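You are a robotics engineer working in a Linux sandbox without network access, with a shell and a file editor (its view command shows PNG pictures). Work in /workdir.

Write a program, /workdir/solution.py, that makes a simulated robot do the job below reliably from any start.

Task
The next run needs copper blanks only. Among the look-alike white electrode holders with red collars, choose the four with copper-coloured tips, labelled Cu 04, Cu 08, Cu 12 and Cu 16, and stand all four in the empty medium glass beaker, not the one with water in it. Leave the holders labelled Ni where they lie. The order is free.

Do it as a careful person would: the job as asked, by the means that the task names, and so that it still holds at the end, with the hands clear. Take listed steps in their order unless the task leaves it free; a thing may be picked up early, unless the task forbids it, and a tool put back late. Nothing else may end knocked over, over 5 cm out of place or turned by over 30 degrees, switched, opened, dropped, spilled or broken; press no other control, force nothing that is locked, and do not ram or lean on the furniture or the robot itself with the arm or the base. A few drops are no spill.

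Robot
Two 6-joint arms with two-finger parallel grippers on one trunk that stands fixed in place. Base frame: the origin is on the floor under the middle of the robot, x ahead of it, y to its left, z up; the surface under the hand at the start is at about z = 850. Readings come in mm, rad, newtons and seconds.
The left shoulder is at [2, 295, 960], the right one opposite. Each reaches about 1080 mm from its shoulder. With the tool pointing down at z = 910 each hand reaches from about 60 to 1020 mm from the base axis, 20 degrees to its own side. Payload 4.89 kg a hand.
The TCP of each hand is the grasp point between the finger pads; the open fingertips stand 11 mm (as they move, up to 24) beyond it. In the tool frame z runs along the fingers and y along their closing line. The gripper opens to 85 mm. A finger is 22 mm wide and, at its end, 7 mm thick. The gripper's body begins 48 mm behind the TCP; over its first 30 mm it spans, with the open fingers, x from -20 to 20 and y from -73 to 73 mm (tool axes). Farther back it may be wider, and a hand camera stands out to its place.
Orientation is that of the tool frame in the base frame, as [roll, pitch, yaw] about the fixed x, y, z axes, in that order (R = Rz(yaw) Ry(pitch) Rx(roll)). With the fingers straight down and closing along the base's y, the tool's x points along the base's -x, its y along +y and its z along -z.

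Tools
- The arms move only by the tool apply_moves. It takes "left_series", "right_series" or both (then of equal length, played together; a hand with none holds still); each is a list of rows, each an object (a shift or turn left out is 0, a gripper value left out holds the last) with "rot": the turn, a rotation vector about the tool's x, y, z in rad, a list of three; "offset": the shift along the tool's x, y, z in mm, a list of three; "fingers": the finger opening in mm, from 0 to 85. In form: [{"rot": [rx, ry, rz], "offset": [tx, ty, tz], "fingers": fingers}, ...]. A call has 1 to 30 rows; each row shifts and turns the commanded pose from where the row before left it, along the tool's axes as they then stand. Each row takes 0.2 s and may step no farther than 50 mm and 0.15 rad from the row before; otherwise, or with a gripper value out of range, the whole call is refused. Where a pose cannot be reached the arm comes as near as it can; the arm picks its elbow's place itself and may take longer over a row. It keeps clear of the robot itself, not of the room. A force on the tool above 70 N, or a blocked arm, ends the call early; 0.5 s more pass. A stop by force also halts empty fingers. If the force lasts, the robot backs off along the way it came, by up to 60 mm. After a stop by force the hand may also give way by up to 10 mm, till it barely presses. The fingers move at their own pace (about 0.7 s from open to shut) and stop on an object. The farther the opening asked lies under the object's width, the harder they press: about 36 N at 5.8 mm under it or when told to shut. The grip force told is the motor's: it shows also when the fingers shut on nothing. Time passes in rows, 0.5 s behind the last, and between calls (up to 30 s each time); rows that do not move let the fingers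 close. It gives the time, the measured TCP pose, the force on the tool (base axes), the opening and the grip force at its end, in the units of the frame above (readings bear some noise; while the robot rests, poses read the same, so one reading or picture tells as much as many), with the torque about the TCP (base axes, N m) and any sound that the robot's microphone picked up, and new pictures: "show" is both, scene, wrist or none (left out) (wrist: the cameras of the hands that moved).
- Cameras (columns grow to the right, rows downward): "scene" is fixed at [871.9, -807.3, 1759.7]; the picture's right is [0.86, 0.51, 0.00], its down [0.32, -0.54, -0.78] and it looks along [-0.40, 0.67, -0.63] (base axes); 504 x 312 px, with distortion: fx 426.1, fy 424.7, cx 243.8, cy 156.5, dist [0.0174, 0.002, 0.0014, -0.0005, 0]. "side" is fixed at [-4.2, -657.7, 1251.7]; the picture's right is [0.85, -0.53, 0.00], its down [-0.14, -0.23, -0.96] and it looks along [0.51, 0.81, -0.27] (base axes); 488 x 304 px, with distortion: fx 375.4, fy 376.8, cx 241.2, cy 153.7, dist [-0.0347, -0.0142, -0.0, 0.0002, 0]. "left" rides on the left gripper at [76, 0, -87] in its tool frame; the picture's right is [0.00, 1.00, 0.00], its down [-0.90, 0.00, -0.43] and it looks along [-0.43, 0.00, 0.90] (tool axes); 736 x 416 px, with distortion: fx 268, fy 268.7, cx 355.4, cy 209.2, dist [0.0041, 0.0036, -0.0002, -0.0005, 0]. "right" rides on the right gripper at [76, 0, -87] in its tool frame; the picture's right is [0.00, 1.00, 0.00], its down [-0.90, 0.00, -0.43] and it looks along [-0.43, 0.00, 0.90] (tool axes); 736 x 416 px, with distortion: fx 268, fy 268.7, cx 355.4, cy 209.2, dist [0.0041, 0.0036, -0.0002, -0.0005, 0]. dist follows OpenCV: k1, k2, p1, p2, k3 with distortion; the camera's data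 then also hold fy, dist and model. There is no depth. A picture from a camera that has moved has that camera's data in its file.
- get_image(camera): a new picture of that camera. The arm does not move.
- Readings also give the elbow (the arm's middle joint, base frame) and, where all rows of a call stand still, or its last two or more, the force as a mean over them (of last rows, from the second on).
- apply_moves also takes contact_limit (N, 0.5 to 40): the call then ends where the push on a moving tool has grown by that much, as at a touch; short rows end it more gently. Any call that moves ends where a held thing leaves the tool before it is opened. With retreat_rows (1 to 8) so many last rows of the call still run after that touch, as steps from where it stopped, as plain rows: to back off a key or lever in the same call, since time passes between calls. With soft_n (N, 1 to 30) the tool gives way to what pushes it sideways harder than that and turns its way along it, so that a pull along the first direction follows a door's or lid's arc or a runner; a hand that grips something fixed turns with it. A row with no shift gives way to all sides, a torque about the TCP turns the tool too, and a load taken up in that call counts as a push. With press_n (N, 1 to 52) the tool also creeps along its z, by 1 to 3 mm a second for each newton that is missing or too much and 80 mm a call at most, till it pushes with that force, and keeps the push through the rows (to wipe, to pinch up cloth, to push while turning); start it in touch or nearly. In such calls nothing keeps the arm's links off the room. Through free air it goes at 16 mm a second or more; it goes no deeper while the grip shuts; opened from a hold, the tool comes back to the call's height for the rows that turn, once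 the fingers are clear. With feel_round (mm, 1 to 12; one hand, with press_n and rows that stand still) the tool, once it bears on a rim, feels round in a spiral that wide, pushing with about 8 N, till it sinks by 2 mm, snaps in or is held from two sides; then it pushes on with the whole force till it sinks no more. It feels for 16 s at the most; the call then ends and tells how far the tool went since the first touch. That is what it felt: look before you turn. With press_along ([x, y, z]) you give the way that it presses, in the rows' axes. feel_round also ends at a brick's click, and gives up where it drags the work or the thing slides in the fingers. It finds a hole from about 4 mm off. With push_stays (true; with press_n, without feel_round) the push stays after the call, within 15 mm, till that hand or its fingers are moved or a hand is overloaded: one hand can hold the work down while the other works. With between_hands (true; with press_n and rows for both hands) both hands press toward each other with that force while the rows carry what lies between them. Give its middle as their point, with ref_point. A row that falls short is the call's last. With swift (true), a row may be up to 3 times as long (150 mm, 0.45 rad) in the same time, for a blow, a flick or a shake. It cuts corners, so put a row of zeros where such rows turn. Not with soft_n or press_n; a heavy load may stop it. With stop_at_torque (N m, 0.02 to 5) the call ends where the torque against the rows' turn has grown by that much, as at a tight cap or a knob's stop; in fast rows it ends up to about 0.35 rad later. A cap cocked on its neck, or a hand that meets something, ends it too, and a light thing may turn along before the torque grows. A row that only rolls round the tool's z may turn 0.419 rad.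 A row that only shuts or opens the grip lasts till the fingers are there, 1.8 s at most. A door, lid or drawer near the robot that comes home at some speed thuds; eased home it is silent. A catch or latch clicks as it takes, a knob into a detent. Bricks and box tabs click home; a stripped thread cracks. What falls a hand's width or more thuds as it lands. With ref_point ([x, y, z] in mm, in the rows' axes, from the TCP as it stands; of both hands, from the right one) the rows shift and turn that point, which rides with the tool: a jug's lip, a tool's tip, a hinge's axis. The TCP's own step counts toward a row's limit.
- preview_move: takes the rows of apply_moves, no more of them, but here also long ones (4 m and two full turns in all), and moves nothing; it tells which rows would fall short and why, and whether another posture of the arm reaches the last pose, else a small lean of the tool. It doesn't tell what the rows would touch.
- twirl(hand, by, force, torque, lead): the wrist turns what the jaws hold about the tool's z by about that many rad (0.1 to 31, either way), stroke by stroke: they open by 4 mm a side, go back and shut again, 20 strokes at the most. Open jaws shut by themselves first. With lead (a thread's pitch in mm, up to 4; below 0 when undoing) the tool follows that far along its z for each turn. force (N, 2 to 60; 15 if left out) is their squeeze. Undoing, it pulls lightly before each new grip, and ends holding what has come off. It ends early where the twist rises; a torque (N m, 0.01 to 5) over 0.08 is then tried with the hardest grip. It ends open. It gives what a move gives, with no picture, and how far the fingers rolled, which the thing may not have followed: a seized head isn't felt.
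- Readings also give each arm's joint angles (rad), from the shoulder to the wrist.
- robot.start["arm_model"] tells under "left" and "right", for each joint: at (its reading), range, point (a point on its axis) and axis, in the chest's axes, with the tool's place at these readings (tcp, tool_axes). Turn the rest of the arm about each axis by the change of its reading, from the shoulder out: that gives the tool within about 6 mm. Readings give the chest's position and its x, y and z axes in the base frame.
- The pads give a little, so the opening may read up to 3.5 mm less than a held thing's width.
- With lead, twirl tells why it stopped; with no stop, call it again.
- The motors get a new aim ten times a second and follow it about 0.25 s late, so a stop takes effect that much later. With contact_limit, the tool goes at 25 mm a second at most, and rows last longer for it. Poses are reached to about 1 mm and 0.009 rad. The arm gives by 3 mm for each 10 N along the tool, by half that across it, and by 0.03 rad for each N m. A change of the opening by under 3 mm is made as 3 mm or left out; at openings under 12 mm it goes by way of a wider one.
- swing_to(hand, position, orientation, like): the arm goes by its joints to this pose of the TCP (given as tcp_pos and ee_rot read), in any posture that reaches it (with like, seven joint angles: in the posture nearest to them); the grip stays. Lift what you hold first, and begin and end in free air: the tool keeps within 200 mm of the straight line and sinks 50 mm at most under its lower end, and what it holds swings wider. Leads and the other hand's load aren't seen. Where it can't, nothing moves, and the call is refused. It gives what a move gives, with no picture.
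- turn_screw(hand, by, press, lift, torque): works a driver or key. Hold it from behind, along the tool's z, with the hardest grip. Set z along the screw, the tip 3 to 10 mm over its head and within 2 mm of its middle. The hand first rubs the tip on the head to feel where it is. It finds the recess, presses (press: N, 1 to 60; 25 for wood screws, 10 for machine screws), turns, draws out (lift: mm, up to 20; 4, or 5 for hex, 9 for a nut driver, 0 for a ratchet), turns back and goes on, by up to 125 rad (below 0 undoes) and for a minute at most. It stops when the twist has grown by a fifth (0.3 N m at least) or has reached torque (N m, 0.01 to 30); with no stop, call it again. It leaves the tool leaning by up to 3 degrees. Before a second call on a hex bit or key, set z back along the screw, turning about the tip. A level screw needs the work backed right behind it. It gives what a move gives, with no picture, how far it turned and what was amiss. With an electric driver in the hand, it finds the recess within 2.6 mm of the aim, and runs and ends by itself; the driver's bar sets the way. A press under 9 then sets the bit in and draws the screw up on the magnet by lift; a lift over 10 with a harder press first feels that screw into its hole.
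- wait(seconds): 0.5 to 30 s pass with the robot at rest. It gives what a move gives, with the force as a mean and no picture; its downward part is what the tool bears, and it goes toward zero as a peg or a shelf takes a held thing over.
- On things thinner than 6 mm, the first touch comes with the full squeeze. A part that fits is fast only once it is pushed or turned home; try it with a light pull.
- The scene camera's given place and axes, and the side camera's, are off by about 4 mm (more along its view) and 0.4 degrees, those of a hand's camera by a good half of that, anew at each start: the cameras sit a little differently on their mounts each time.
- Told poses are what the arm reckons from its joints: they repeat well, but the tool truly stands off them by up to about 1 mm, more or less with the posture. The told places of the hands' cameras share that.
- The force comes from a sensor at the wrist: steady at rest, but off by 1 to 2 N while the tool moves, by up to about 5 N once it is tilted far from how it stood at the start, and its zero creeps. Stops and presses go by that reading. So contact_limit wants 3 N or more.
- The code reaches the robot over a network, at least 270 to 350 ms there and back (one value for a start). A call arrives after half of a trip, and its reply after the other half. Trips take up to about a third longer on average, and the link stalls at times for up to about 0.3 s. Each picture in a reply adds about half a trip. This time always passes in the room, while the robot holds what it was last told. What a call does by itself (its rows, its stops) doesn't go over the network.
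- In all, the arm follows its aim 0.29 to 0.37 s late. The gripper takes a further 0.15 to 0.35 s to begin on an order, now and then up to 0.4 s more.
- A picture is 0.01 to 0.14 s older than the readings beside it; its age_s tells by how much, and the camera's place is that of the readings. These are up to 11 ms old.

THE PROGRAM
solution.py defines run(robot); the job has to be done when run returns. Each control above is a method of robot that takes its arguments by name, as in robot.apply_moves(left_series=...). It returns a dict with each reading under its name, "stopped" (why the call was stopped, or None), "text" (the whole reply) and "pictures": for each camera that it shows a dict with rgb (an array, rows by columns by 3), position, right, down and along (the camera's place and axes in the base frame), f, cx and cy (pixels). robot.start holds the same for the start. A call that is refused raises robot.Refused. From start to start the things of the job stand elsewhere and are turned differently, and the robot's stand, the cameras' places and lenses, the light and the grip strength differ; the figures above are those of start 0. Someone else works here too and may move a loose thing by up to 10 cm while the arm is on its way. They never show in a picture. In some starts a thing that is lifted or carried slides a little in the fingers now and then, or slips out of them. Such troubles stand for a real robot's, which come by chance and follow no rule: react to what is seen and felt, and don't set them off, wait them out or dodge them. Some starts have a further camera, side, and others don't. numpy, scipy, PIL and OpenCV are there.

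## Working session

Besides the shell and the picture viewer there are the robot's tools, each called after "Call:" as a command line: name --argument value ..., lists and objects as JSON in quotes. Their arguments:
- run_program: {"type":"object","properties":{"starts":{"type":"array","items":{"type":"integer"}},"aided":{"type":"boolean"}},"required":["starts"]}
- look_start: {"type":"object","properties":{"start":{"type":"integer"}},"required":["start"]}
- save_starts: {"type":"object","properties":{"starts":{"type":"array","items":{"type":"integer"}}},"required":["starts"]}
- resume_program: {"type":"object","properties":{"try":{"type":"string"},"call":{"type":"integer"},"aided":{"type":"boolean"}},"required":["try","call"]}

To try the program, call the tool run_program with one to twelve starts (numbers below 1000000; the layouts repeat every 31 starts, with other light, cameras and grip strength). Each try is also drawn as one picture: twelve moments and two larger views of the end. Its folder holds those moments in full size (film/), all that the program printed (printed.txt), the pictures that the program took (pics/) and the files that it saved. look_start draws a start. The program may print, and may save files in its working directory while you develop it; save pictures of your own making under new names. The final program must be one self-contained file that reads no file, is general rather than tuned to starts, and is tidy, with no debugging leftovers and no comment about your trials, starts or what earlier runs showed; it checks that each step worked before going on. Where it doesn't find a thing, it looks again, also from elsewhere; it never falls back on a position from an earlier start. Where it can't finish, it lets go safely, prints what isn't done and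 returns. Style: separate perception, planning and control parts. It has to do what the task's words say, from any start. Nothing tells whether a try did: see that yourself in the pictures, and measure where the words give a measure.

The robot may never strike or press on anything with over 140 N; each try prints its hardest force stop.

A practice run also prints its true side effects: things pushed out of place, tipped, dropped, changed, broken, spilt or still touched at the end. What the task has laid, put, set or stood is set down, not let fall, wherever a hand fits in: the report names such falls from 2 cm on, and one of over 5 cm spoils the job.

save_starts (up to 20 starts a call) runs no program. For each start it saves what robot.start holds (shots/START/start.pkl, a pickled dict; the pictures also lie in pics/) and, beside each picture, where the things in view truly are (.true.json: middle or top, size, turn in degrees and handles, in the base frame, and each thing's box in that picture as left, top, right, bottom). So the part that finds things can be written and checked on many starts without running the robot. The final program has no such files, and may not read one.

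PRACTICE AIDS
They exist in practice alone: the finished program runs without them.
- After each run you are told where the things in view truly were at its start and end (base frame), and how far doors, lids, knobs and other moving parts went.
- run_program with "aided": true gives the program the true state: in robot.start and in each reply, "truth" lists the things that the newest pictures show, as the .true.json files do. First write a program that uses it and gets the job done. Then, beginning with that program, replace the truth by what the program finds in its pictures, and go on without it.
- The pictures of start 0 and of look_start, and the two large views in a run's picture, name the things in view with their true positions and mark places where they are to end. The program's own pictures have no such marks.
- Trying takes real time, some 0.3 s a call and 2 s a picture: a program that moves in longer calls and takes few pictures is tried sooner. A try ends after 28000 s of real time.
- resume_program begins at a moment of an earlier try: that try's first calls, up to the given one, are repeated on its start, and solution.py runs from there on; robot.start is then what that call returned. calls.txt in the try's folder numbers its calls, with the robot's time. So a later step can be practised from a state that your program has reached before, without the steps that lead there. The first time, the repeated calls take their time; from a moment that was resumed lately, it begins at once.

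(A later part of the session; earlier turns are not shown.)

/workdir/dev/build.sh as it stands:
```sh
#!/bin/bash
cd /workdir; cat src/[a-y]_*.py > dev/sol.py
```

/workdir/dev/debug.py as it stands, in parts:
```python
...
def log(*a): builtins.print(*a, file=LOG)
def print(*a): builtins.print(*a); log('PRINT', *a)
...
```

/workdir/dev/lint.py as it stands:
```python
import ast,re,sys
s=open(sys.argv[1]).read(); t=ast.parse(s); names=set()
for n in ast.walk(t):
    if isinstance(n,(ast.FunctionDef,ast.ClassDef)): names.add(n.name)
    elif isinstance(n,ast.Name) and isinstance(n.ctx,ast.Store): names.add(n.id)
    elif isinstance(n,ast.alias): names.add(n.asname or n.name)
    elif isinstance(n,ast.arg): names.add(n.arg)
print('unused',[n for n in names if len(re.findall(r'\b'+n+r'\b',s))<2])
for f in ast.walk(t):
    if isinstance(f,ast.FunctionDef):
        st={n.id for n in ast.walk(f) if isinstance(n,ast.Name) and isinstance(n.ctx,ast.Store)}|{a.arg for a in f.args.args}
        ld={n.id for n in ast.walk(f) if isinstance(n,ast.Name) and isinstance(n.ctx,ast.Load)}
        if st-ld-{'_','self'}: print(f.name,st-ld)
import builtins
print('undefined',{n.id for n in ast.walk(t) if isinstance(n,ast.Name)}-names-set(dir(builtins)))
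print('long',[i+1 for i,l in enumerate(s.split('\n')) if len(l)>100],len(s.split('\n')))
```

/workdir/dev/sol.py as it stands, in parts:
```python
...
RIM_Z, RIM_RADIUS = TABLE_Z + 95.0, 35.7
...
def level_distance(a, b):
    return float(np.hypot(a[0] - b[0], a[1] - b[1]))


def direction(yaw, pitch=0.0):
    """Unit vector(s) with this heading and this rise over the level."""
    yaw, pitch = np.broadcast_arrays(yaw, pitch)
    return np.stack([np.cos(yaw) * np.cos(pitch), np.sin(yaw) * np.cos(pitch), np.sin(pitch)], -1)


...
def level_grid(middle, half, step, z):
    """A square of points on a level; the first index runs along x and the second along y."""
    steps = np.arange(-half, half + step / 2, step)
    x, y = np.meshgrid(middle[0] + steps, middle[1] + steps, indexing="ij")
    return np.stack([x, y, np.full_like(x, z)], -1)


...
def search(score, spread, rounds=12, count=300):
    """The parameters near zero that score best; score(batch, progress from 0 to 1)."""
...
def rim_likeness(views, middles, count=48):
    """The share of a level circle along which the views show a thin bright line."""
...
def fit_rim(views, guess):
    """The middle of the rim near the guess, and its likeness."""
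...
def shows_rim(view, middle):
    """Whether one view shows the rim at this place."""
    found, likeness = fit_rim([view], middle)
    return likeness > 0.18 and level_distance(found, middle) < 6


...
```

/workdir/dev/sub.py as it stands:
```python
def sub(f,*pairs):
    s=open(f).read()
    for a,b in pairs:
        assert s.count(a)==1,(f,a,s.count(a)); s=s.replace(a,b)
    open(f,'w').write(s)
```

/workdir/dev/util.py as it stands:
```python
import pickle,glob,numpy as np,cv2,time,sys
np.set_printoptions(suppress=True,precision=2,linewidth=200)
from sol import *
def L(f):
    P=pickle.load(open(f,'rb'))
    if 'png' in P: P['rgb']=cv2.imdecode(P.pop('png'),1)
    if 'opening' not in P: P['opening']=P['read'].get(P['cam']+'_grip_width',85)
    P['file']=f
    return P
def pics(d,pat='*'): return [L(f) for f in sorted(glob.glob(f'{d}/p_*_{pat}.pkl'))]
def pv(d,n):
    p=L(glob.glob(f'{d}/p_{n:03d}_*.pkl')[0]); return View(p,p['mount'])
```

Call:
run_program --starts '[98,106,108,112]' --aided true

```text
start 98: the program crashed; ended at 105 s after 43 calls; force stops 0; side effects: beaker was pushed out of place; picture: runs/014_start98/film.png
truly, at the start (base frame, mm): electrode holder middle [431.0, 240.0, 856.0], turned -90.0 degrees; medium beaker middle [550.0, 182.0, 898.0], turned 0.0 degrees; electrode holder middle [371.0, -80.0, 856.0], turned -90.0 degrees; electrode holder middle [660.0, 150.0, 870.0], turned -90.0 degrees; electrode holder middle [660.0, -66.0, 870.0], turned -90.0 degrees; purge tube connector middle [779.0, 430.0, 1019.0], turned -90.0 degrees; stirring speed knob middle [711.0, 407.0, 922.0], turned to 0.0 degrees (shut 0.0, open 280.0); heat knob middle [711.0, 453.0, 922.0], turned to 0.0 degrees (shut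 0.0, open 280.0); purge tube middle [814.0, 478.0, 1049.0]; green crocodile clip middle [814.0, 378.0, 998.0], turned -90.0 degrees; electrode holder middle [371.0, 380.0, 856.0], turned -90.0 degrees; cell cap middle [845.0, 430.0, 1024.0], turned -90.0 degrees; glass cell middle [858.0, 423.0, 988.0], turned -90.0 degrees; vent tube connector middle [845.0, 467.0, 1004.0], turned -90.0 degrees; vent tube middle [850.0, 512.0, 1042.0]; boss head clamp middle [888.0, 496.0, 1142.0], slid to -0.0 (shut -40.0, open 60.0)
truly, at the end (base frame, mm): electrode holder middle [431.0, 240.0, 856.0], turned -90.0 degrees; medium beaker middle [537.0, 233.0, 898.0], turned 26.0 degrees; electrode holder middle [371.0, -80.0, 856.0], turned -90.0 degrees; electrode holder middle [660.0, 150.0, 870.0], turned -90.0 degrees; electrode holder middle [660.0, -66.0, 870.0], turned -90.0 degrees; electrode holder middle [660.0, 42.0, 870.0], turned -90.0 degrees; stirring speed knob middle [711.0, 407.0, 922.0], turned to 0.0 degrees (shut 0.0, open 280.0); electrode holder middle [371.0, 380.0, 856.0], turned -90.0 degrees; paper strip middle [647.0, -18.0, 850.0], its own corners [[619.0, 254.0, 850.0], [618.0, -290.0, 850.0], [676.0, -291.0, 850.0], [677.0, 254.0, 850.0]], 100% lying open; heat knob middle [711.0, 453.0, 922.0], turned to 0.0 degrees (shut 0.0, open 280.0); green crocodile clip middle [814.0, 378.0, 998.0], turned -90.0 degrees; electrode holder middle [839.0, 214.0, 870.0], turned 90.0 degrees; electrode holder middle [839.0, 231.0, 870.0], turned -90.0 degrees; electrode holder middle [839.0, 196.0, 870.0], turned 90.0 degrees; electrode holder middle [839.0, 159.0, 870.0], turned -90.0 degrees; electrode holder middle [839.0, 142.0, 870.0], turned 90.0 degrees
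truly, parts that move: stirring speed knob turns from 0 (shut) to 280 (open) degrees: 0 at the start, 0 to 0 on the way, 0 at the end; heat knob turns from 0 (shut) to 280 (open) degrees: 0 at the start, 0 to 0 on the way, 0 at the end; boss head clamp slides from -40 (shut) to 60 (open) mm: -0 at the start, -0 to -0 on the way, -0 at the end; potentiostat power button slides from 0 (shut) to 2 (open) mm: -0 at the start, -0 to -0 on the way, -0 at the end; potentiostat run button slides from 0 (shut) to 2 (open) mm: -0 at the start, -0 to -0 on the way, -0 at the end
Traceback (most recent call last):
  File "solution.py", line 1582, in run
    _run(Spy(robot))
    ~~~~^^^^^^^^^^^^
  File "solution.py", line 1593, in _run
    arm.move(p.shifted(45 * UP), 10); arm.move(p.shifted(45 * UP + to - b), 10); arm.feel(p.shifted(to - b - UP), 2.5); arm.open_to(30); arm.move(arm.aim.shifted(70 * UP), 10)
    ~~~~~~~~^^^^^^^^^^^^^^^^^^^^^^^^
  File "solution.py", line 1112, in move
    raise Setback(f"the {self.hand} hand stopped on its way: {stopped}")
<run_path>.Setback: the left hand stopped on its way: stopped in row 5 (left hand): the held thing left the tool; the commanded pose is now the measured one

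start 106: the program ran to its end; ended at 859 s after 377 calls; force stops 0; side effects: beaker was pushed out of place; picture: runs/014_start106/film.png
truly, at the start (base frame, mm): electrode holder middle [431.0, 190.0, 856.0], turned -90.0 degrees; medium beaker middle [532.0, 68.0, 898.0], turned 143.0 degrees; electrode holder middle [371.0, -130.0, 856.0], turned -90.0 degrees; electrode holder middle [660.0, 100.0, 870.0], turned -90.0 degrees; electrode holder middle [660.0, -116.0, 870.0], turned -90.0 degrees; red crocodile clip middle [471.0, -221.0, 855.0], turned 0.0 degrees; electrode holder middle [371.0, 330.0, 856.0], turned -90.0 degrees
truly, at the end (base frame, mm): electrode holder middle [630.0, 49.0, 913.0], turned -10.0 degrees; medium beaker middle [610.0, 51.0, 898.0], turned 141.0 degrees; electrode holder middle [614.0, 70.0, 913.0], turned -100.0 degrees; electrode holder middle [608.0, 32.0, 913.0], turned 80.0 degrees; electrode holder middle [599.0, 66.0, 912.0], turned -99.0 degrees; electrode holder middle [371.0, 330.0, 856.0], turned -90.0 degrees; red crocodile clip middle [471.0, -221.0, 855.0], turned 0.0 degrees; red lead middle [545.0, -412.0, 852.0]
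truly, parts that move: stirring speed knob turns from 0 (shut) to 280 (open) degrees: 0 at the start, 0 to 0 on the way, 0 at the end; heat knob turns from 0 (shut) to 280 (open) degrees: 0 at the start, 0 to 0 on the way, 0 at the end; potentiostat power button slides from 0 (shut) to 2 (open) mm: -0 at the start, -0 to -0 on the way, -0 at the end; potentiostat run button slides from 0 (shut) to 2 (open) mm: -0 at the start, -0 to -0 on the way, -0 at the end; clamp thumb screw turns from 0 (shut) to 180 (open) degrees: 0 at the start, 0 to 0 on the way, 0 at the end
Setback: the beaker is no longer under the hand.
Done: 4 copper holders stand in the beaker.

start 108: the program ran to its end; ended at 767 s after 343 calls; force stops 0; side effects: beaker was pushed out of place; picture: runs/014_start108/film.png
truly, at the start (base frame, mm): electrode holder middle [481.0, 190.0, 856.0], turned -90.0 degrees; medium beaker middle [506.0, 127.0, 898.0], turned -81.0 degrees; electrode holder middle [421.0, -130.0, 856.0], turned -90.0 degrees; electrode holder middle [710.0, 100.0, 870.0], turned -90.0 degrees; electrode holder middle [710.0, -116.0, 870.0], turned -90.0 degrees; electrode holder middle [421.0, 330.0, 856.0], turned -90.0 degrees; red crocodile clip middle [521.0, -221.0, 855.0], turned 0.0 degrees
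truly, at the end (base frame, mm): electrode holder middle [508.0, 82.0, 913.0], turned -10.0 degrees; medium beaker middle [527.0, 78.0, 898.0], turned -82.0 degrees; electrode holder middle [547.0, 74.0, 913.0], turned 170.0 degrees; electrode holder middle [531.0, 98.0, 913.0], turned 80.0 degrees; electrode holder middle [525.0, 58.0, 913.0], turned -100.0 degrees; electrode holder middle [421.0, 330.0, 856.0], turned -90.0 degrees; red crocodile clip middle [521.0, -221.0, 855.0], turned 0.0 degrees; red lead middle [595.0, -412.0, 852.0]
truly, parts that move: stirring speed knob turns from 0 (shut) to 280 (open) degrees: 0 at the start, 0 to 0 on the way, 0 at the end; heat knob turns from 0 (shut) to 280 (open) degrees: 0 at the start, 0 to 0 on the way, 0 at the end; potentiostat power button slides from 0 (shut) to 2 (open) mm: -0 at the start, -0 to -0 on the way, -0 at the end; potentiostat run button slides from 0 (shut) to 2 (open) mm: -0 at the start, -0 to -0 on the way, -0 at the end
Done: 4 copper holders stand in the beaker.

start 112: the program ran to its end; ended at 815 s after 347 calls; force stops 0; side effects: beaker was pushed out of place; picture: runs/014_start112/film.png
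truly, at the start (base frame, mm): electrode holder middle [431.0, 190.0, 856.0], turned -90.0 degrees; medium beaker middle [514.0, 3.0, 898.0], turned 169.0 degrees; electrode holder middle [371.0, -130.0, 856.0], turned -90.0 degrees; electrode holder middle [660.0, 100.0, 870.0], turned -90.0 degrees; electrode holder middle [660.0, -116.0, 870.0], turned -90.0 degrees; stirring speed knob middle [711.0, 357.0, 922.0], turned to 0.0 degrees (shut 0.0, open 280.0); green crocodile clip middle [814.0, 328.0, 998.0], turned -90.0 degrees; heat knob middle [711.0, 403.0, 922.0], turned to 0.0 degrees (shut 0.0, open 280.0); purge tube middle [814.0, 427.0, 1049.0]; cell cap middle [845.0, 380.0, 1024.0], turned -90.0 degrees; red crocodile clip middle [471.0, -221.0, 855.0], turned 0.0 degrees; glass cell middle [858.0, 373.0, 988.0], turned -90.0 degrees; electrode holder middle [660.0, -8.0, 870.0], turned -90.0 degrees; webcam middle [689.0, -398.0, 909.0], turned -90.0 degrees; clamp thumb screw middle [903.0, 404.0, 1142.0], turned to 0.0 degrees (shut 0.0, open 180.0); cell stand middle [847.0, 383.0, 953.0], turned -90.0 degrees
truly, at the end (base frame, mm): electrode holder middle [543.0, -43.0, 913.0], turned -10.0 degrees; medium beaker middle [564.0, -47.0, 898.0], turned 172.0 degrees; electrode holder middle [584.0, -50.0, 913.0], turned 170.0 degrees; electrode holder middle [566.0, -28.0, 912.0], turned 80.0 degrees; electrode holder middle [560.0, -66.0, 913.0], turned -100.0 degrees; electrode holder middle [371.0, 330.0, 856.0], turned -90.0 degrees; red crocodile clip middle [471.0, -221.0, 855.0], turned 0.0 degrees; red lead middle [545.0, -412.0, 852.0]
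truly, parts that move: stirring speed knob turns from 0 (shut) to 280 (open) degrees: 0 at the start, 0 to 0 on the way, 0 at the end; heat knob turns from 0 (shut) to 280 (open) degrees: 0 at the start, 0 to 0 on the way, 0 at the end; clamp thumb screw turns from 0 (shut) to 180 (open) degrees: 0 at the start, 0 to 0 on the way, 0 at the end; potentiostat power button slides from 0 (shut) to 2 (open) mm: -0 at the start, -0 to -0 on the way, -0 at the end; potentiostat run button slides from 0 (shut) to 2 (open) mm: -0 at the start, -0 to -0 on the way, -0 at the end
Done: 4 copper holders stand in the beaker.
```

```bash
cd /workdir; python3 dev/brief.py runs/014_* | sed 's/Setback: //g; s/; the commanded pose is now the measured one//g' | cut -c1-500; grep -B2 -E "shows_rim.*False" runs/014_start106/log.txt | cut -c1-200; cut -c1-220 runs/014_start98/log.txt | grep -v -E "lying|find_holders"; echo; grep -h -A1 "slid px" runs/01[0-4]_*/log.txt | grep shows_rim | awk '{print $(NF-1)}' | sort -n | head -20 | tr '\n' ' '
```

```text
runs/014_start106 
  SURVEY n0 touch8.4 <MOVED beaker [532.  68. 945.] [610.  45. 945.]> 
  P cu14.92 rim[0.37] righ,1,0,-3,30 <MOVED holder [ 570. -122.  867.] [ 0.9 -0.3 -0. ]> 
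  P cu15.18 rim[] left,1,0,0,30 <MOVED holder [337. 163. 856.] [ 0.9 -0.4 -0. ]> 
  SURVEY rim[0.36] n0 
  P cu39.61 rim[0.36] righ,1,0,0,30 H S rim[0.37] n0 room4.3/inf touch5.12 rim[] n1 
  P cu17.05 left,1,0,0,30 H S n1 room4.3/16.8 touch5.47 rim[0.42] n2 
  P cu15.85 left,1,20,7,22 H S rim[0.44] n2 room4.5/5.2 touch4.93 rim[0.38] n3 
  P cu16.05 righ,1,0,0,30 H S n3 room4.3/7.9 norim <the beaker is no longer under the hand.> REC S GAUGE n3 room4.3/6.9 touch4.28 n4 <Done: 4 copper holders stand in the beaker.> tilts 6 8 7 14
runs/014_start108 
  SURVEY n0 touch8.4 <MOVED beaker [505. 126. 945.] [576.  93. 945.]> 
  P cu18.10 righ,1,0,0,30 <MOVED holder [ 380. -162.  856.] [-0.  1. -0.]> 
  P BEAKER(-48,-23) cu17.50 left,1,0,-3,30 <MOVED holder [409. 141. 856.] [ 1.  -0.3 -0. ]> 
  SURVEY n0 
  P cu20.28 left,1,0,0,30 H S n0 room4.3/inf touch6.44 n1 
  P cu18.29 righ,1,0,0,30 H S n1 room4.3/14.6 touch4.7 n2 
  P cu15.38 left,1,0,-3,30 H S n2 room4.3/7.3 touch6.3 n3 
  P cu15.40 righ,1,0,-3,30 H S n3 room4.3/5.0 touch5.19 n4 <Done: 4 copper holders stand in the beaker.> tilts 7 7 7 5
runs/014_start112 
  SURVEY n0 touch8.6 <MOVED beaker [515.   3. 945.] [564. -55. 945.]> 
  P cu16.37 righ,1,10,0,30 <MOVED holder [ 627. -102.  866.] [ 0.3 -0.9 -0. ]> 
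  P cu15.99 left,1,0,0,30 <MOVED holder [410.  94. 856.] [ 0.7 -0.7 -0. ]> 
  SURVEY n0 
  P cu27.52 left,1,0,0,30 H S n0 room4.3/inf touch5.01 n1 
  P cu14.30 righ,1,0,0,30 H S n1 room4.3/21.8 touch5.14 n2 
  P cu23.76 righ,-1,0,7,30 H S n2 room4.3/7.4 slid-3.4 touch7.63 n3 
  P cu18.42 left,1,0,-3,30 H S n3 room4.3/9.8 touch5.27 n4 <Done: 4 copper holders stand in the beaker.> tilts 4 7 9 6
runs/014_start98 
  SURVEY rim[0.38,0.22] n0 {104.6 stopped in row 5 (left hand): the held thing left the tool}
      T [('e', [630.0, 49.0, 913.0], 6), ('m', [610.0, 51.0, 898.0], 0), ('e', [615.0, 79.0, 1045.0], 5), ('e', [608.0, 31.0, 913.0], 7), ('e', [590.0, 54.0, 913.0], 7)]
   slid px 0.2
   shows_rim [ 5.34 -2.93  0.  ] 0.33 False
SURVEY [] t 0.0
   fit_mount  -> [ 1.11 -0.21  0.08 -0.    0.   -0.  ] 0.5s
   fit_mount  -> [ 1.83  2.07  1.45 -0.   -0.   -0.  ] 0.5s
   find_rims  -> [[550.26 181.14 945.  ] [787.55  13.61 945.  ]] 9.7s
   rimscore [0.38, 0.22]
   find_rims  -> [[549.53 183.01 945.  ]] 0.2s
   rimscore [0.72]
   shows_rim [-0.09 -0.35  0.  ] 0.75 True
   standing_holders  -> [] 0.0s
   fingers left {'fingers': 0.0} 7.3 [-0.1, -0.9, 2.6]
      TEXT 104.6 stopped in row 5 (left hand): the held thing left the tool; the commanded pose is now the measured one

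0.19 0.19 0.19 0.19 0.21 0.21 0.21 0.25 0.26 0.26 0.28 0.29 0.29 0.3 0.3 0.33 0.36 0.37 0.38 0.39 
```

```bash
cd /workdir; cat > dev/t_ent.py <<'E'
from util import *
import re
rng=np.random.default_rng(0); T=[];F=[]
def a(v,m):
    f,l=fit_rim([v],m); return l*(level_distance(f,m)<6)
def b(v,m,h=2.0): return rim_likeness([v],level_grid(m,h,1.0,RIM_Z)).max()
for d in sorted(glob.glob('runs/01[2-4]_*')):
    for l in open(d+'/log.txt'):
        if l.startswith('   pic'): n=int(l.split()[1])
        if 'find_rims' in l and '[[' in l: rim=np.array(re.search(r'\[\[(.*?)\]',l).group(1).split(),float)
        if 'slid px' in l:
            v=pv(d,n); T.append([a(v,rim),b(v,rim),b(v,rim,3.0),b(v,rim,1.0)])
            for _ in range(12):
                m=rim+rng.uniform(20,100)*direction(rng.uniform(0,6.28)); F.append([a(v,m),b(v,m),b(v,m,3.0),b(v,m,1.0)])
T,F=np.array(T),np.array(F); print(len(T)); print(np.sort(T,0)[:22].T); print(np.percentile(F,[50,90,95,99,100],axis=0).T, (F>0.18).mean(0))
E
python3 dev/t_ent.py
```

```text
52
[[0.   0.18 0.19 0.19 0.19 0.21 0.21 0.21 0.25 0.25 0.26 0.26 0.28 0.29 0.29 0.3  0.3  0.3  0.33 0.36 0.37 0.38]
 [0.13 0.14 0.14 0.15 0.15 0.15 0.15 0.17 0.19 0.19 0.21 0.22 0.22 0.22 0.23 0.23 0.25 0.26 0.29 0.31 0.32 0.35]
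 [0.15 0.16 0.17 0.18 0.19 0.19 0.2  0.2  0.21 0.21 0.22 0.23 0.25 0.26 0.27 0.29 0.29 0.3  0.32 0.35 0.35 0.36]
 [0.07 0.08 0.1  0.11 0.11 0.11 0.12 0.12 0.14 0.14 0.15 0.16 0.19 0.21 0.22 0.22 0.22 0.23 0.23 0.24 0.24 0.25]]
[[0.05 0.13 0.15 0.2  0.23]
 [0.05 0.11 0.13 0.16 0.2 ]
 [0.06 0.12 0.14 0.17 0.2 ]
 [0.03 0.08 0.1  0.13 0.17]] [0.02 0.   0.01 0.  ]
```

```bash
cd /workdir; PYTHONPATH=dev python3 - <<'E'
from sub import sub
sub('src/e_beaker.py',('''    found, likeness = fit_rim([view], middle)
    return likeness > 0.18 and level_distance(found, middle) < 6
''','''    return rim_likeness([view], level_grid(middle, 3.0, 1.0, RIM_Z)).max() > 0.15
'''))
E
dev/build.sh; python3 dev/lint.py dev/sol.py; dev/mk.sh; rm -rf dev/src_v4; cp -r src dev/src_v4
```

```text
unused ['run']
undefined {'setback', 'refusal'}
long [] 1494
```

Call:
run_program --starts '[129,165,167,173,174,190]'

```text
start 129: the program ran to its end; ended at 535 s after 248 calls; force stops 0; side effects: none; picture: runs/015_start129/film.png
truly, at the start (base frame, mm): electrode holder middle [431.0, 240.0, 856.0], turned -90.0 degrees; medium beaker middle [550.0, 182.0, 898.0], turned 0.0 degrees; electrode holder middle [371.0, -80.0, 856.0], turned -90.0 degrees; electrode holder middle [660.0, 150.0, 870.0], turned -90.0 degrees; electrode holder middle [660.0, -66.0, 870.0], turned -90.0 degrees; purge tube connector middle [779.0, 430.0, 1019.0], turned -90.0 degrees; electrode holder middle [371.0, 380.0, 856.0], turned -90.0 degrees; stirring speed knob middle [711.0, 407.0, 922.0], turned to 0.0 degrees (shut 0.0, open 280.0); red crocodile clip middle [471.0, -171.0, 855.0], turned 0.0 degrees; heat knob middle [711.0, 453.0, 922.0], turned to 0.0 degrees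 (shut 0.0, open 280.0); green crocodile clip middle [814.0, 378.0, 998.0], turned -90.0 degrees; purge tube middle [814.0, 478.0, 1049.0]; cell cap middle [845.0, 430.0, 1024.0], turned -90.0 degrees; air valve lever middle [898.0, 353.0, 1360.0], turned to 0.0 degrees (shut 0.0, open 90.0)
truly, at the end (base frame, mm): electrode holder middle [569.0, 178.0, 912.0], turned 170.0 degrees; medium beaker middle [551.0, 182.0, 898.0], turned 0.0 degrees; electrode holder middle [531.0, 185.0, 913.0], turned 170.0 degrees; electrode holder middle [553.0, 201.0, 913.0], turned -100.0 degrees; electrode holder middle [547.0, 162.0, 913.0], turned -100.0 degrees; electrode holder middle [371.0, 380.0, 856.0], turned -90.0 degrees; red crocodile clip middle [471.0, -171.0, 855.0], turned 0.0 degrees; red lead middle [545.0, -362.0, 852.0]; notebook middle [330.0, -645.0, 856.0], turned -94.0 degrees; medium stir bar middle [534.0, -585.0, 858.0], turned -96.0 degrees
truly, parts that move: stirring speed knob turns from 0 (shut) to 280 (open) degrees: 0 at the start, 0 to 0 on the way, 0 at the end; heat knob turns from 0 (shut) to 280 (open) degrees: 0 at the start, 0 to 0 on the way, 0 at the end; air valve lever turns from 0 (shut) to 90 (open) degrees: 0 at the start, 0 to 0 on the way, 0 at the end; potentiostat power button slides from 0 (shut) to 2 (open) mm: -0 at the start, -0 to -0 on the way, -0 at the end; potentiostat run button slides from 0 (shut) to 2 (open) mm: -0 at the start, -0 to -0 on the way, -0 at the end
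Done: 4 copper holders stand in the beaker.

start 165: the program ran to its end; ended at 548 s after 254 calls; force stops 0; side effects: none; picture: runs/015_start165/film.png
truly, at the start (base frame, mm): electrode holder middle [431.0, 190.0, 856.0], turned -90.0 degrees; medium beaker middle [490.0, 7.0, 898.0], turned 33.0 degrees; electrode holder middle [371.0, -130.0, 856.0], turned -90.0 degrees; electrode holder middle [660.0, 100.0, 870.0], turned -90.0 degrees; electrode holder middle [660.0, -116.0, 870.0], turned -90.0 degrees; red crocodile clip middle [471.0, -221.0, 855.0], turned 0.0 degrees; paper strip middle [647.0, -68.0, 850.0], its own corners [[619.0, 204.0, 850.0], [618.0, -340.0, 850.0], [676.0, -341.0, 850.0], [677.0, 204.0, 850.0]], 100% lying open; electrode holder middle [660.0, -8.0, 870.0], turned -90.0 degrees; purge tube connector middle [779.0, 380.0, 1019.0], turned -90.0 degrees; webcam middle [689.0, -398.0, 909.0], turned -90.0 degrees; stirring speed knob middle [711.0, 357.0, 922.0], turned to 0.0 degrees (shut 0.0, open 280.0); electrode holder middle [371.0, 330.0, 856.0], turned -90.0 degrees; heat knob middle [711.0, 403.0, 922.0], turned to 0.0 degrees (shut 0.0, open 280.0); green crocodile clip middle [814.0, 328.0, 998.0], turned -90.0 degrees; red lead middle [545.0, -412.0, 852.0]; purge tube middle [814.0, 428.0, 1049.0]
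truly, at the end (base frame, mm): electrode holder middle [509.0, 3.0, 913.0], turned -10.0 degrees; medium beaker middle [490.0, 7.0, 898.0], turned 33.0 degrees; electrode holder middle [470.0, 10.0, 913.0], turned 170.0 degrees; electrode holder middle [494.0, 27.0, 913.0], turned 80.0 degrees; electrode holder middle [486.0, -13.0, 913.0], turned -100.0 degrees; electrode holder middle [371.0, 330.0, 856.0], turned -90.0 degrees; red crocodile clip middle [471.0, -221.0, 855.0], turned 0.0 degrees; red lead middle [545.0, -412.0, 852.0]
truly, parts that move: stirring speed knob turns from 0 (shut) to 280 (open) degrees: 0 at the start, 0 to 0 on the way, 0 at the end; heat knob turns from 0 (shut) to 280 (open) degrees: 0 at the start, 0 to 0 on the way, 0 at the end; air valve lever turns from 0 (shut) to 90 (open) degrees: 0 at the start, 0 to 0 on the way, 0 at the end; potentiostat power button slides from 0 (shut) to 2 (open) mm: -0 at the start, -0 to -0 on the way, -0 at the end; potentiostat run button slides from 0 (shut) to 2 (open) mm: -0 at the start, -0 to -0 on the way, -0 at the end
Done: 4 copper holders stand in the beaker.

start 167: the program ran to its end; ended at 552 s after 253 calls; force stops 0; side effects: none; picture: runs/015_start167/film.png
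truly, at the start (base frame, mm): electrode holder middle [431.0, 140.0, 856.0], turned -90.0 degrees; medium beaker middle [471.0, -54.0, 898.0], turned 56.0 degrees; electrode holder middle [371.0, -180.0, 856.0], turned -90.0 degrees; electrode holder middle [660.0, 50.0, 870.0], turned -90.0 degrees; electrode holder middle [660.0, -166.0, 870.0], turned -90.0 degrees; purge tube connector middle [779.0, 330.0, 1019.0], turned -90.0 degrees; stirring speed knob middle [711.0, 307.0, 922.0], turned to 0.0 degrees (shut 0.0, open 280.0); heat knob middle [711.0, 353.0, 922.0], turned to 0.0 degrees (shut 0.0, open 280.0); green crocodile clip middle [814.0, 278.0, 998.0], turned -90.0 degrees; electrode holder middle [371.0, 280.0, 856.0], turned -90.0 degrees; purge tube middle [814.0, 377.0, 1049.0]; cell cap middle [845.0, 330.0, 1024.0], turned -90.0 degrees; red crocodile clip middle [471.0, -271.0, 855.0], turned 0.0 degrees; glass cell middle [858.0, 323.0, 988.0], turned -90.0 degrees; vent tube connector middle [845.0, 367.0, 1004.0], turned -90.0 degrees; vent tube middle [850.0, 412.0, 1042.0]
truly, at the end (base frame, mm): electrode holder middle [473.0, -73.0, 912.0], turned -80.0 degrees; medium beaker middle [471.0, -54.0, 898.0], turned 56.0 degrees; electrode holder middle [491.0, -52.0, 913.0], turned -170.0 degrees; electrode holder middle [471.0, -33.0, 913.0], turned -90.0 degrees; electrode holder middle [451.0, -54.0, 913.0], turned 170.0 degrees; electrode holder middle [371.0, 280.0, 856.0], turned -90.0 degrees; red crocodile clip middle [471.0, -271.0, 855.0], turned 0.0 degrees; red lead middle [545.0, -462.0, 852.0]
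truly, parts that move: stirring speed knob turns from 0 (shut) to 280 (open) degrees: 0 at the start, 0 to 0 on the way, 0 at the end; heat knob turns from 0 (shut) to 280 (open) degrees: 0 at the start, 0 to 0 on the way, 0 at the end; boss head clamp slides from -40 (shut) to 60 (open) mm: -0 at the start, -0 to -0 on the way, -0 at the end; potentiostat power button slides from 0 (shut) to 2 (open) mm: -0 at the start, -0 to -0 on the way, -0 at the end; potentiostat run button slides from 0 (shut) to 2 (open) mm: -0 at the start, -0 to -0 on the way, -0 at the end
Done: 4 copper holders stand in the beaker.

start 173: the program ran to its end; ended at 547 s after 253 calls; force stops 0; side effects: none; picture: runs/015_start173/film.png
truly, at the start (base frame, mm): electrode holder middle [431.0, 140.0, 856.0], turned -90.0 degrees; medium beaker middle [488.0, -3.0, 898.0], turned -14.0 degrees; electrode holder middle [371.0, -180.0, 856.0], turned -90.0 degrees; electrode holder middle [660.0, 50.0, 870.0], turned -90.0 degrees; electrode holder middle [660.0, -166.0, 870.0], turned -90.0 degrees; red crocodile clip middle [471.0, -271.0, 855.0], turned 0.0 degrees; webcam middle [689.0, -448.0, 909.0], turned -90.0 degrees; red lead middle [545.0, -462.0, 852.0]; electrode holder middle [371.0, 280.0, 856.0], turned -90.0 degrees
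truly, at the end (base frame, mm): electrode holder middle [490.0, 17.0, 913.0], turned 80.0 degrees; medium beaker middle [487.0, -3.0, 898.0], turned -14.0 degrees; electrode holder middle [466.0, 0.0, 913.0], turned 170.0 degrees; electrode holder middle [482.0, -22.0, 913.0], turned 80.0 degrees; electrode holder middle [506.0, -7.0, 912.0], turned 170.0 degrees; electrode holder middle [371.0, 280.0, 856.0], turned -90.0 degrees; red crocodile clip middle [471.0, -271.0, 855.0], turned 0.0 degrees; red lead middle [545.0, -462.0, 852.0]
truly, parts that move: stirring speed knob turns from 0 (shut) to 280 (open) degrees: 0 at the start, 0 to 0 on the way, 0 at the end; heat knob turns from 0 (shut) to 280 (open) degrees: 0 at the start, 0 to 0 on the way, 0 at the end; potentiostat power button slides from 0 (shut) to 2 (open) mm: -0 at the start, -0 to -0 on the way, -0 at the end; potentiostat run button slides from 0 (shut) to 2 (open) mm: -0 at the start, -0 to -0 on the way, -0 at the end
Done: 4 copper holders stand in the beaker.

start 174: the program ran to its end; ended at 560 s after 252 calls; force stops 0; side effects: none; picture: runs/015_start174/film.png
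truly, at the start (base frame, mm): electrode holder middle [431.0, 190.0, 856.0], turned -90.0 degrees; medium beaker middle [514.0, 3.0, 898.0], turned 170.0 degrees; electrode holder middle [371.0, -130.0, 856.0], turned -90.0 degrees; electrode holder middle [660.0, 100.0, 870.0], turned -90.0 degrees; electrode holder middle [660.0, -116.0, 870.0], turned -90.0 degrees; purge tube connector middle [779.0, 380.0, 1019.0], turned -90.0 degrees; red crocodile clip middle [471.0, -221.0, 855.0], turned 0.0 degrees; stirring speed knob middle [711.0, 357.0, 922.0], turned to 0.0 degrees (shut 0.0, open 280.0); electrode holder middle [371.0, 330.0, 856.0], turned -90.0 degrees; heat knob middle [711.0, 403.0, 922.0], turned to 0.0 degrees (shut 0.0, open 280.0); purge tube middle [814.0, 428.0, 1049.0]; green crocodile clip middle [814.0, 328.0, 998.0], turned -90.0 degrees; cell cap middle [845.0, 380.0, 1024.0], turned -90.0 degrees; paper strip middle [647.0, -68.0, 850.0], its own corners [[619.0, 204.0, 850.0], [618.0, -340.0, 850.0], [676.0, -341.0, 850.0], [677.0, 204.0, 850.0]], 100% lying open; electrode holder middle [660.0, -8.0, 870.0], turned -90.0 degrees; glass cell middle [858.0, 373.0, 988.0], turned -90.0 degrees
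truly, at the end (base frame, mm): electrode holder middle [517.0, 23.0, 913.0], turned 80.0 degrees; medium beaker middle [514.0, 3.0, 898.0], turned 170.0 degrees; electrode holder middle [507.0, -16.0, 913.0], turned -110.0 degrees; electrode holder middle [495.0, 9.0, 913.0], turned -10.0 degrees; electrode holder middle [533.0, -2.0, 912.0], turned 170.0 degrees; electrode holder middle [371.0, 330.0, 856.0], turned -90.0 degrees; red crocodile clip middle [471.0, -221.0, 855.0], turned 0.0 degrees; red lead middle [545.0, -412.0, 852.0]
truly, parts that move: stirring speed knob turns from 0 (shut) to 280 (open) degrees: 0 at the start, 0 to 0 on the way, 0 at the end; heat knob turns from 0 (shut) to 280 (open) degrees: 0 at the start, 0 to 0 on the way, 0 at the end; potentiostat power button slides from 0 (shut) to 2 (open) mm: -0 at the start, -0 to -0 on the way, -0 at the end; potentiostat run button slides from 0 (shut) to 2 (open) mm: -0 at the start, -0 to -0 on the way, -0 at the end
Done: 4 copper holders stand in the beaker.

start 190: the program ran to its end; ended at 545 s after 252 calls; force stops 0; side effects: none; picture: runs/015_start190/film.png
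truly, at the start (base frame, mm): electrode holder middle [431.0, 140.0, 856.0], turned -90.0 degrees; medium beaker middle [501.0, -98.0, 898.0], turned -132.0 degrees; electrode holder middle [371.0, -180.0, 856.0], turned -90.0 degrees; electrode holder middle [660.0, 50.0, 870.0], turned -90.0 degrees; electrode holder middle [660.0, -166.0, 870.0], turned -90.0 degrees; red crocodile clip middle [471.0, -271.0, 855.0], turned 0.0 degrees; webcam middle [689.0, -448.0, 909.0], turned -90.0 degrees; red lead middle [545.0, -462.0, 852.0]; paper strip middle [647.0, -118.0, 850.0], its own corners [[619.0, 154.0, 850.0], [618.0, -390.0, 850.0], [676.0, -391.0, 850.0], [677.0, 154.0, 850.0]], 100% lying open; electrode holder middle [660.0, -58.0, 870.0], turned -90.0 degrees; electrode holder middle [371.0, 280.0, 856.0], turned -90.0 degrees; stirring speed knob middle [711.0, 307.0, 922.0], turned to 0.0 degrees (shut 0.0, open 280.0); paper strip middle [771.0, -130.0, 850.0], its own corners [[745.0, 142.0, 850.0], [744.0, -402.0, 850.0], [798.0, -402.0, 850.0], [799.0, 142.0, 850.0]], 100% lying open; green crocodile clip middle [814.0, 278.0, 998.0], turned -90.0 degrees; heat knob middle [711.0, 353.0, 922.0], turned to 0.0 degrees (shut 0.0, open 280.0)
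truly, at the end (base frame, mm): electrode holder middle [507.0, -77.0, 913.0], turned 80.0 degrees; medium beaker middle [501.0, -97.0, 898.0], turned -132.0 degrees; electrode holder middle [481.0, -94.0, 913.0], turned 170.0 degrees; electrode holder middle [521.0, -101.0, 913.0], turned -10.0 degrees; electrode holder middle [499.0, -117.0, 913.0], turned -100.0 degrees; electrode holder middle [371.0, 280.0, 856.0], turned -90.0 degrees; red crocodile clip middle [471.0, -271.0, 855.0], turned 0.0 degrees; red lead middle [545.0, -462.0, 852.0]
truly, parts that move: stirring speed knob turns from 0 (shut) to 280 (open) degrees: 0 at the start, 0 to 0 on the way, 0 at the end; heat knob turns from 0 (shut) to 280 (open) degrees: 0 at the start, 0 to 0 on the way, 0 at the end; potentiostat power button slides from 0 (shut) to 2 (open) mm: -0 at the start, -0 to -0 on the way, -0 at the end; potentiostat run button slides from 0 (shut) to 2 (open) mm: -0 at the start, -0 to -0 on the way, -0 at the end
Done: 4 copper holders stand in the beaker.
```

```bash
cd /workdir; dev/build.sh; cp dev/sol.py solution.py; python3 -c "import ast;ast.parse(open('solution.py').read())"; grep -nE "pickle|open\(|truth|imwrite|log\(|start [0-9]|trial|practice" solution.py; tail -14 solution.py; python3 dev/brief.py runs/015_* | grep -oE "^runs[^ ]*|cu[0-9.]+|tilts.*|slid[-0-9.]+|BEAKER[^ ]*" | tr '\n' ' '
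```

```text
114:        return np.log(self.rgb.mean(2) + 10)
127:        return ((self.shade < np.log(190.0)) & (self.paint[..., RED] < 0.3)).astype(np.float32)
        return False
    return True


def run(robot):
    job = Job(robot)
    try:
        done = job.work()
    finally:
        job.finish()
    if done:
        print(f"Done: {WANTED} copper holders stand in the beaker.")
    else:
        print(f"Not done: only {job.count()} of {WANTED} copper holders were seen in the beaker.")
runs/015_start129 cu16.89 cu15.94 cu13.00 cu11.40 runs/015_start165 cu19.66 cu13.79 cu12.10 cu20.62 slid-2.8 runs/015_start167 cu14.60 cu17.71 cu18.13 cu18.15 runs/015_start173 cu20.14 cu17.26 cu17.28 cu14.39 runs/015_start174 cu16.26 cu17.37 cu17.07 cu16.44 runs/015_start190 cu20.76 cu16.27 cu19.02 cu19.99 
```

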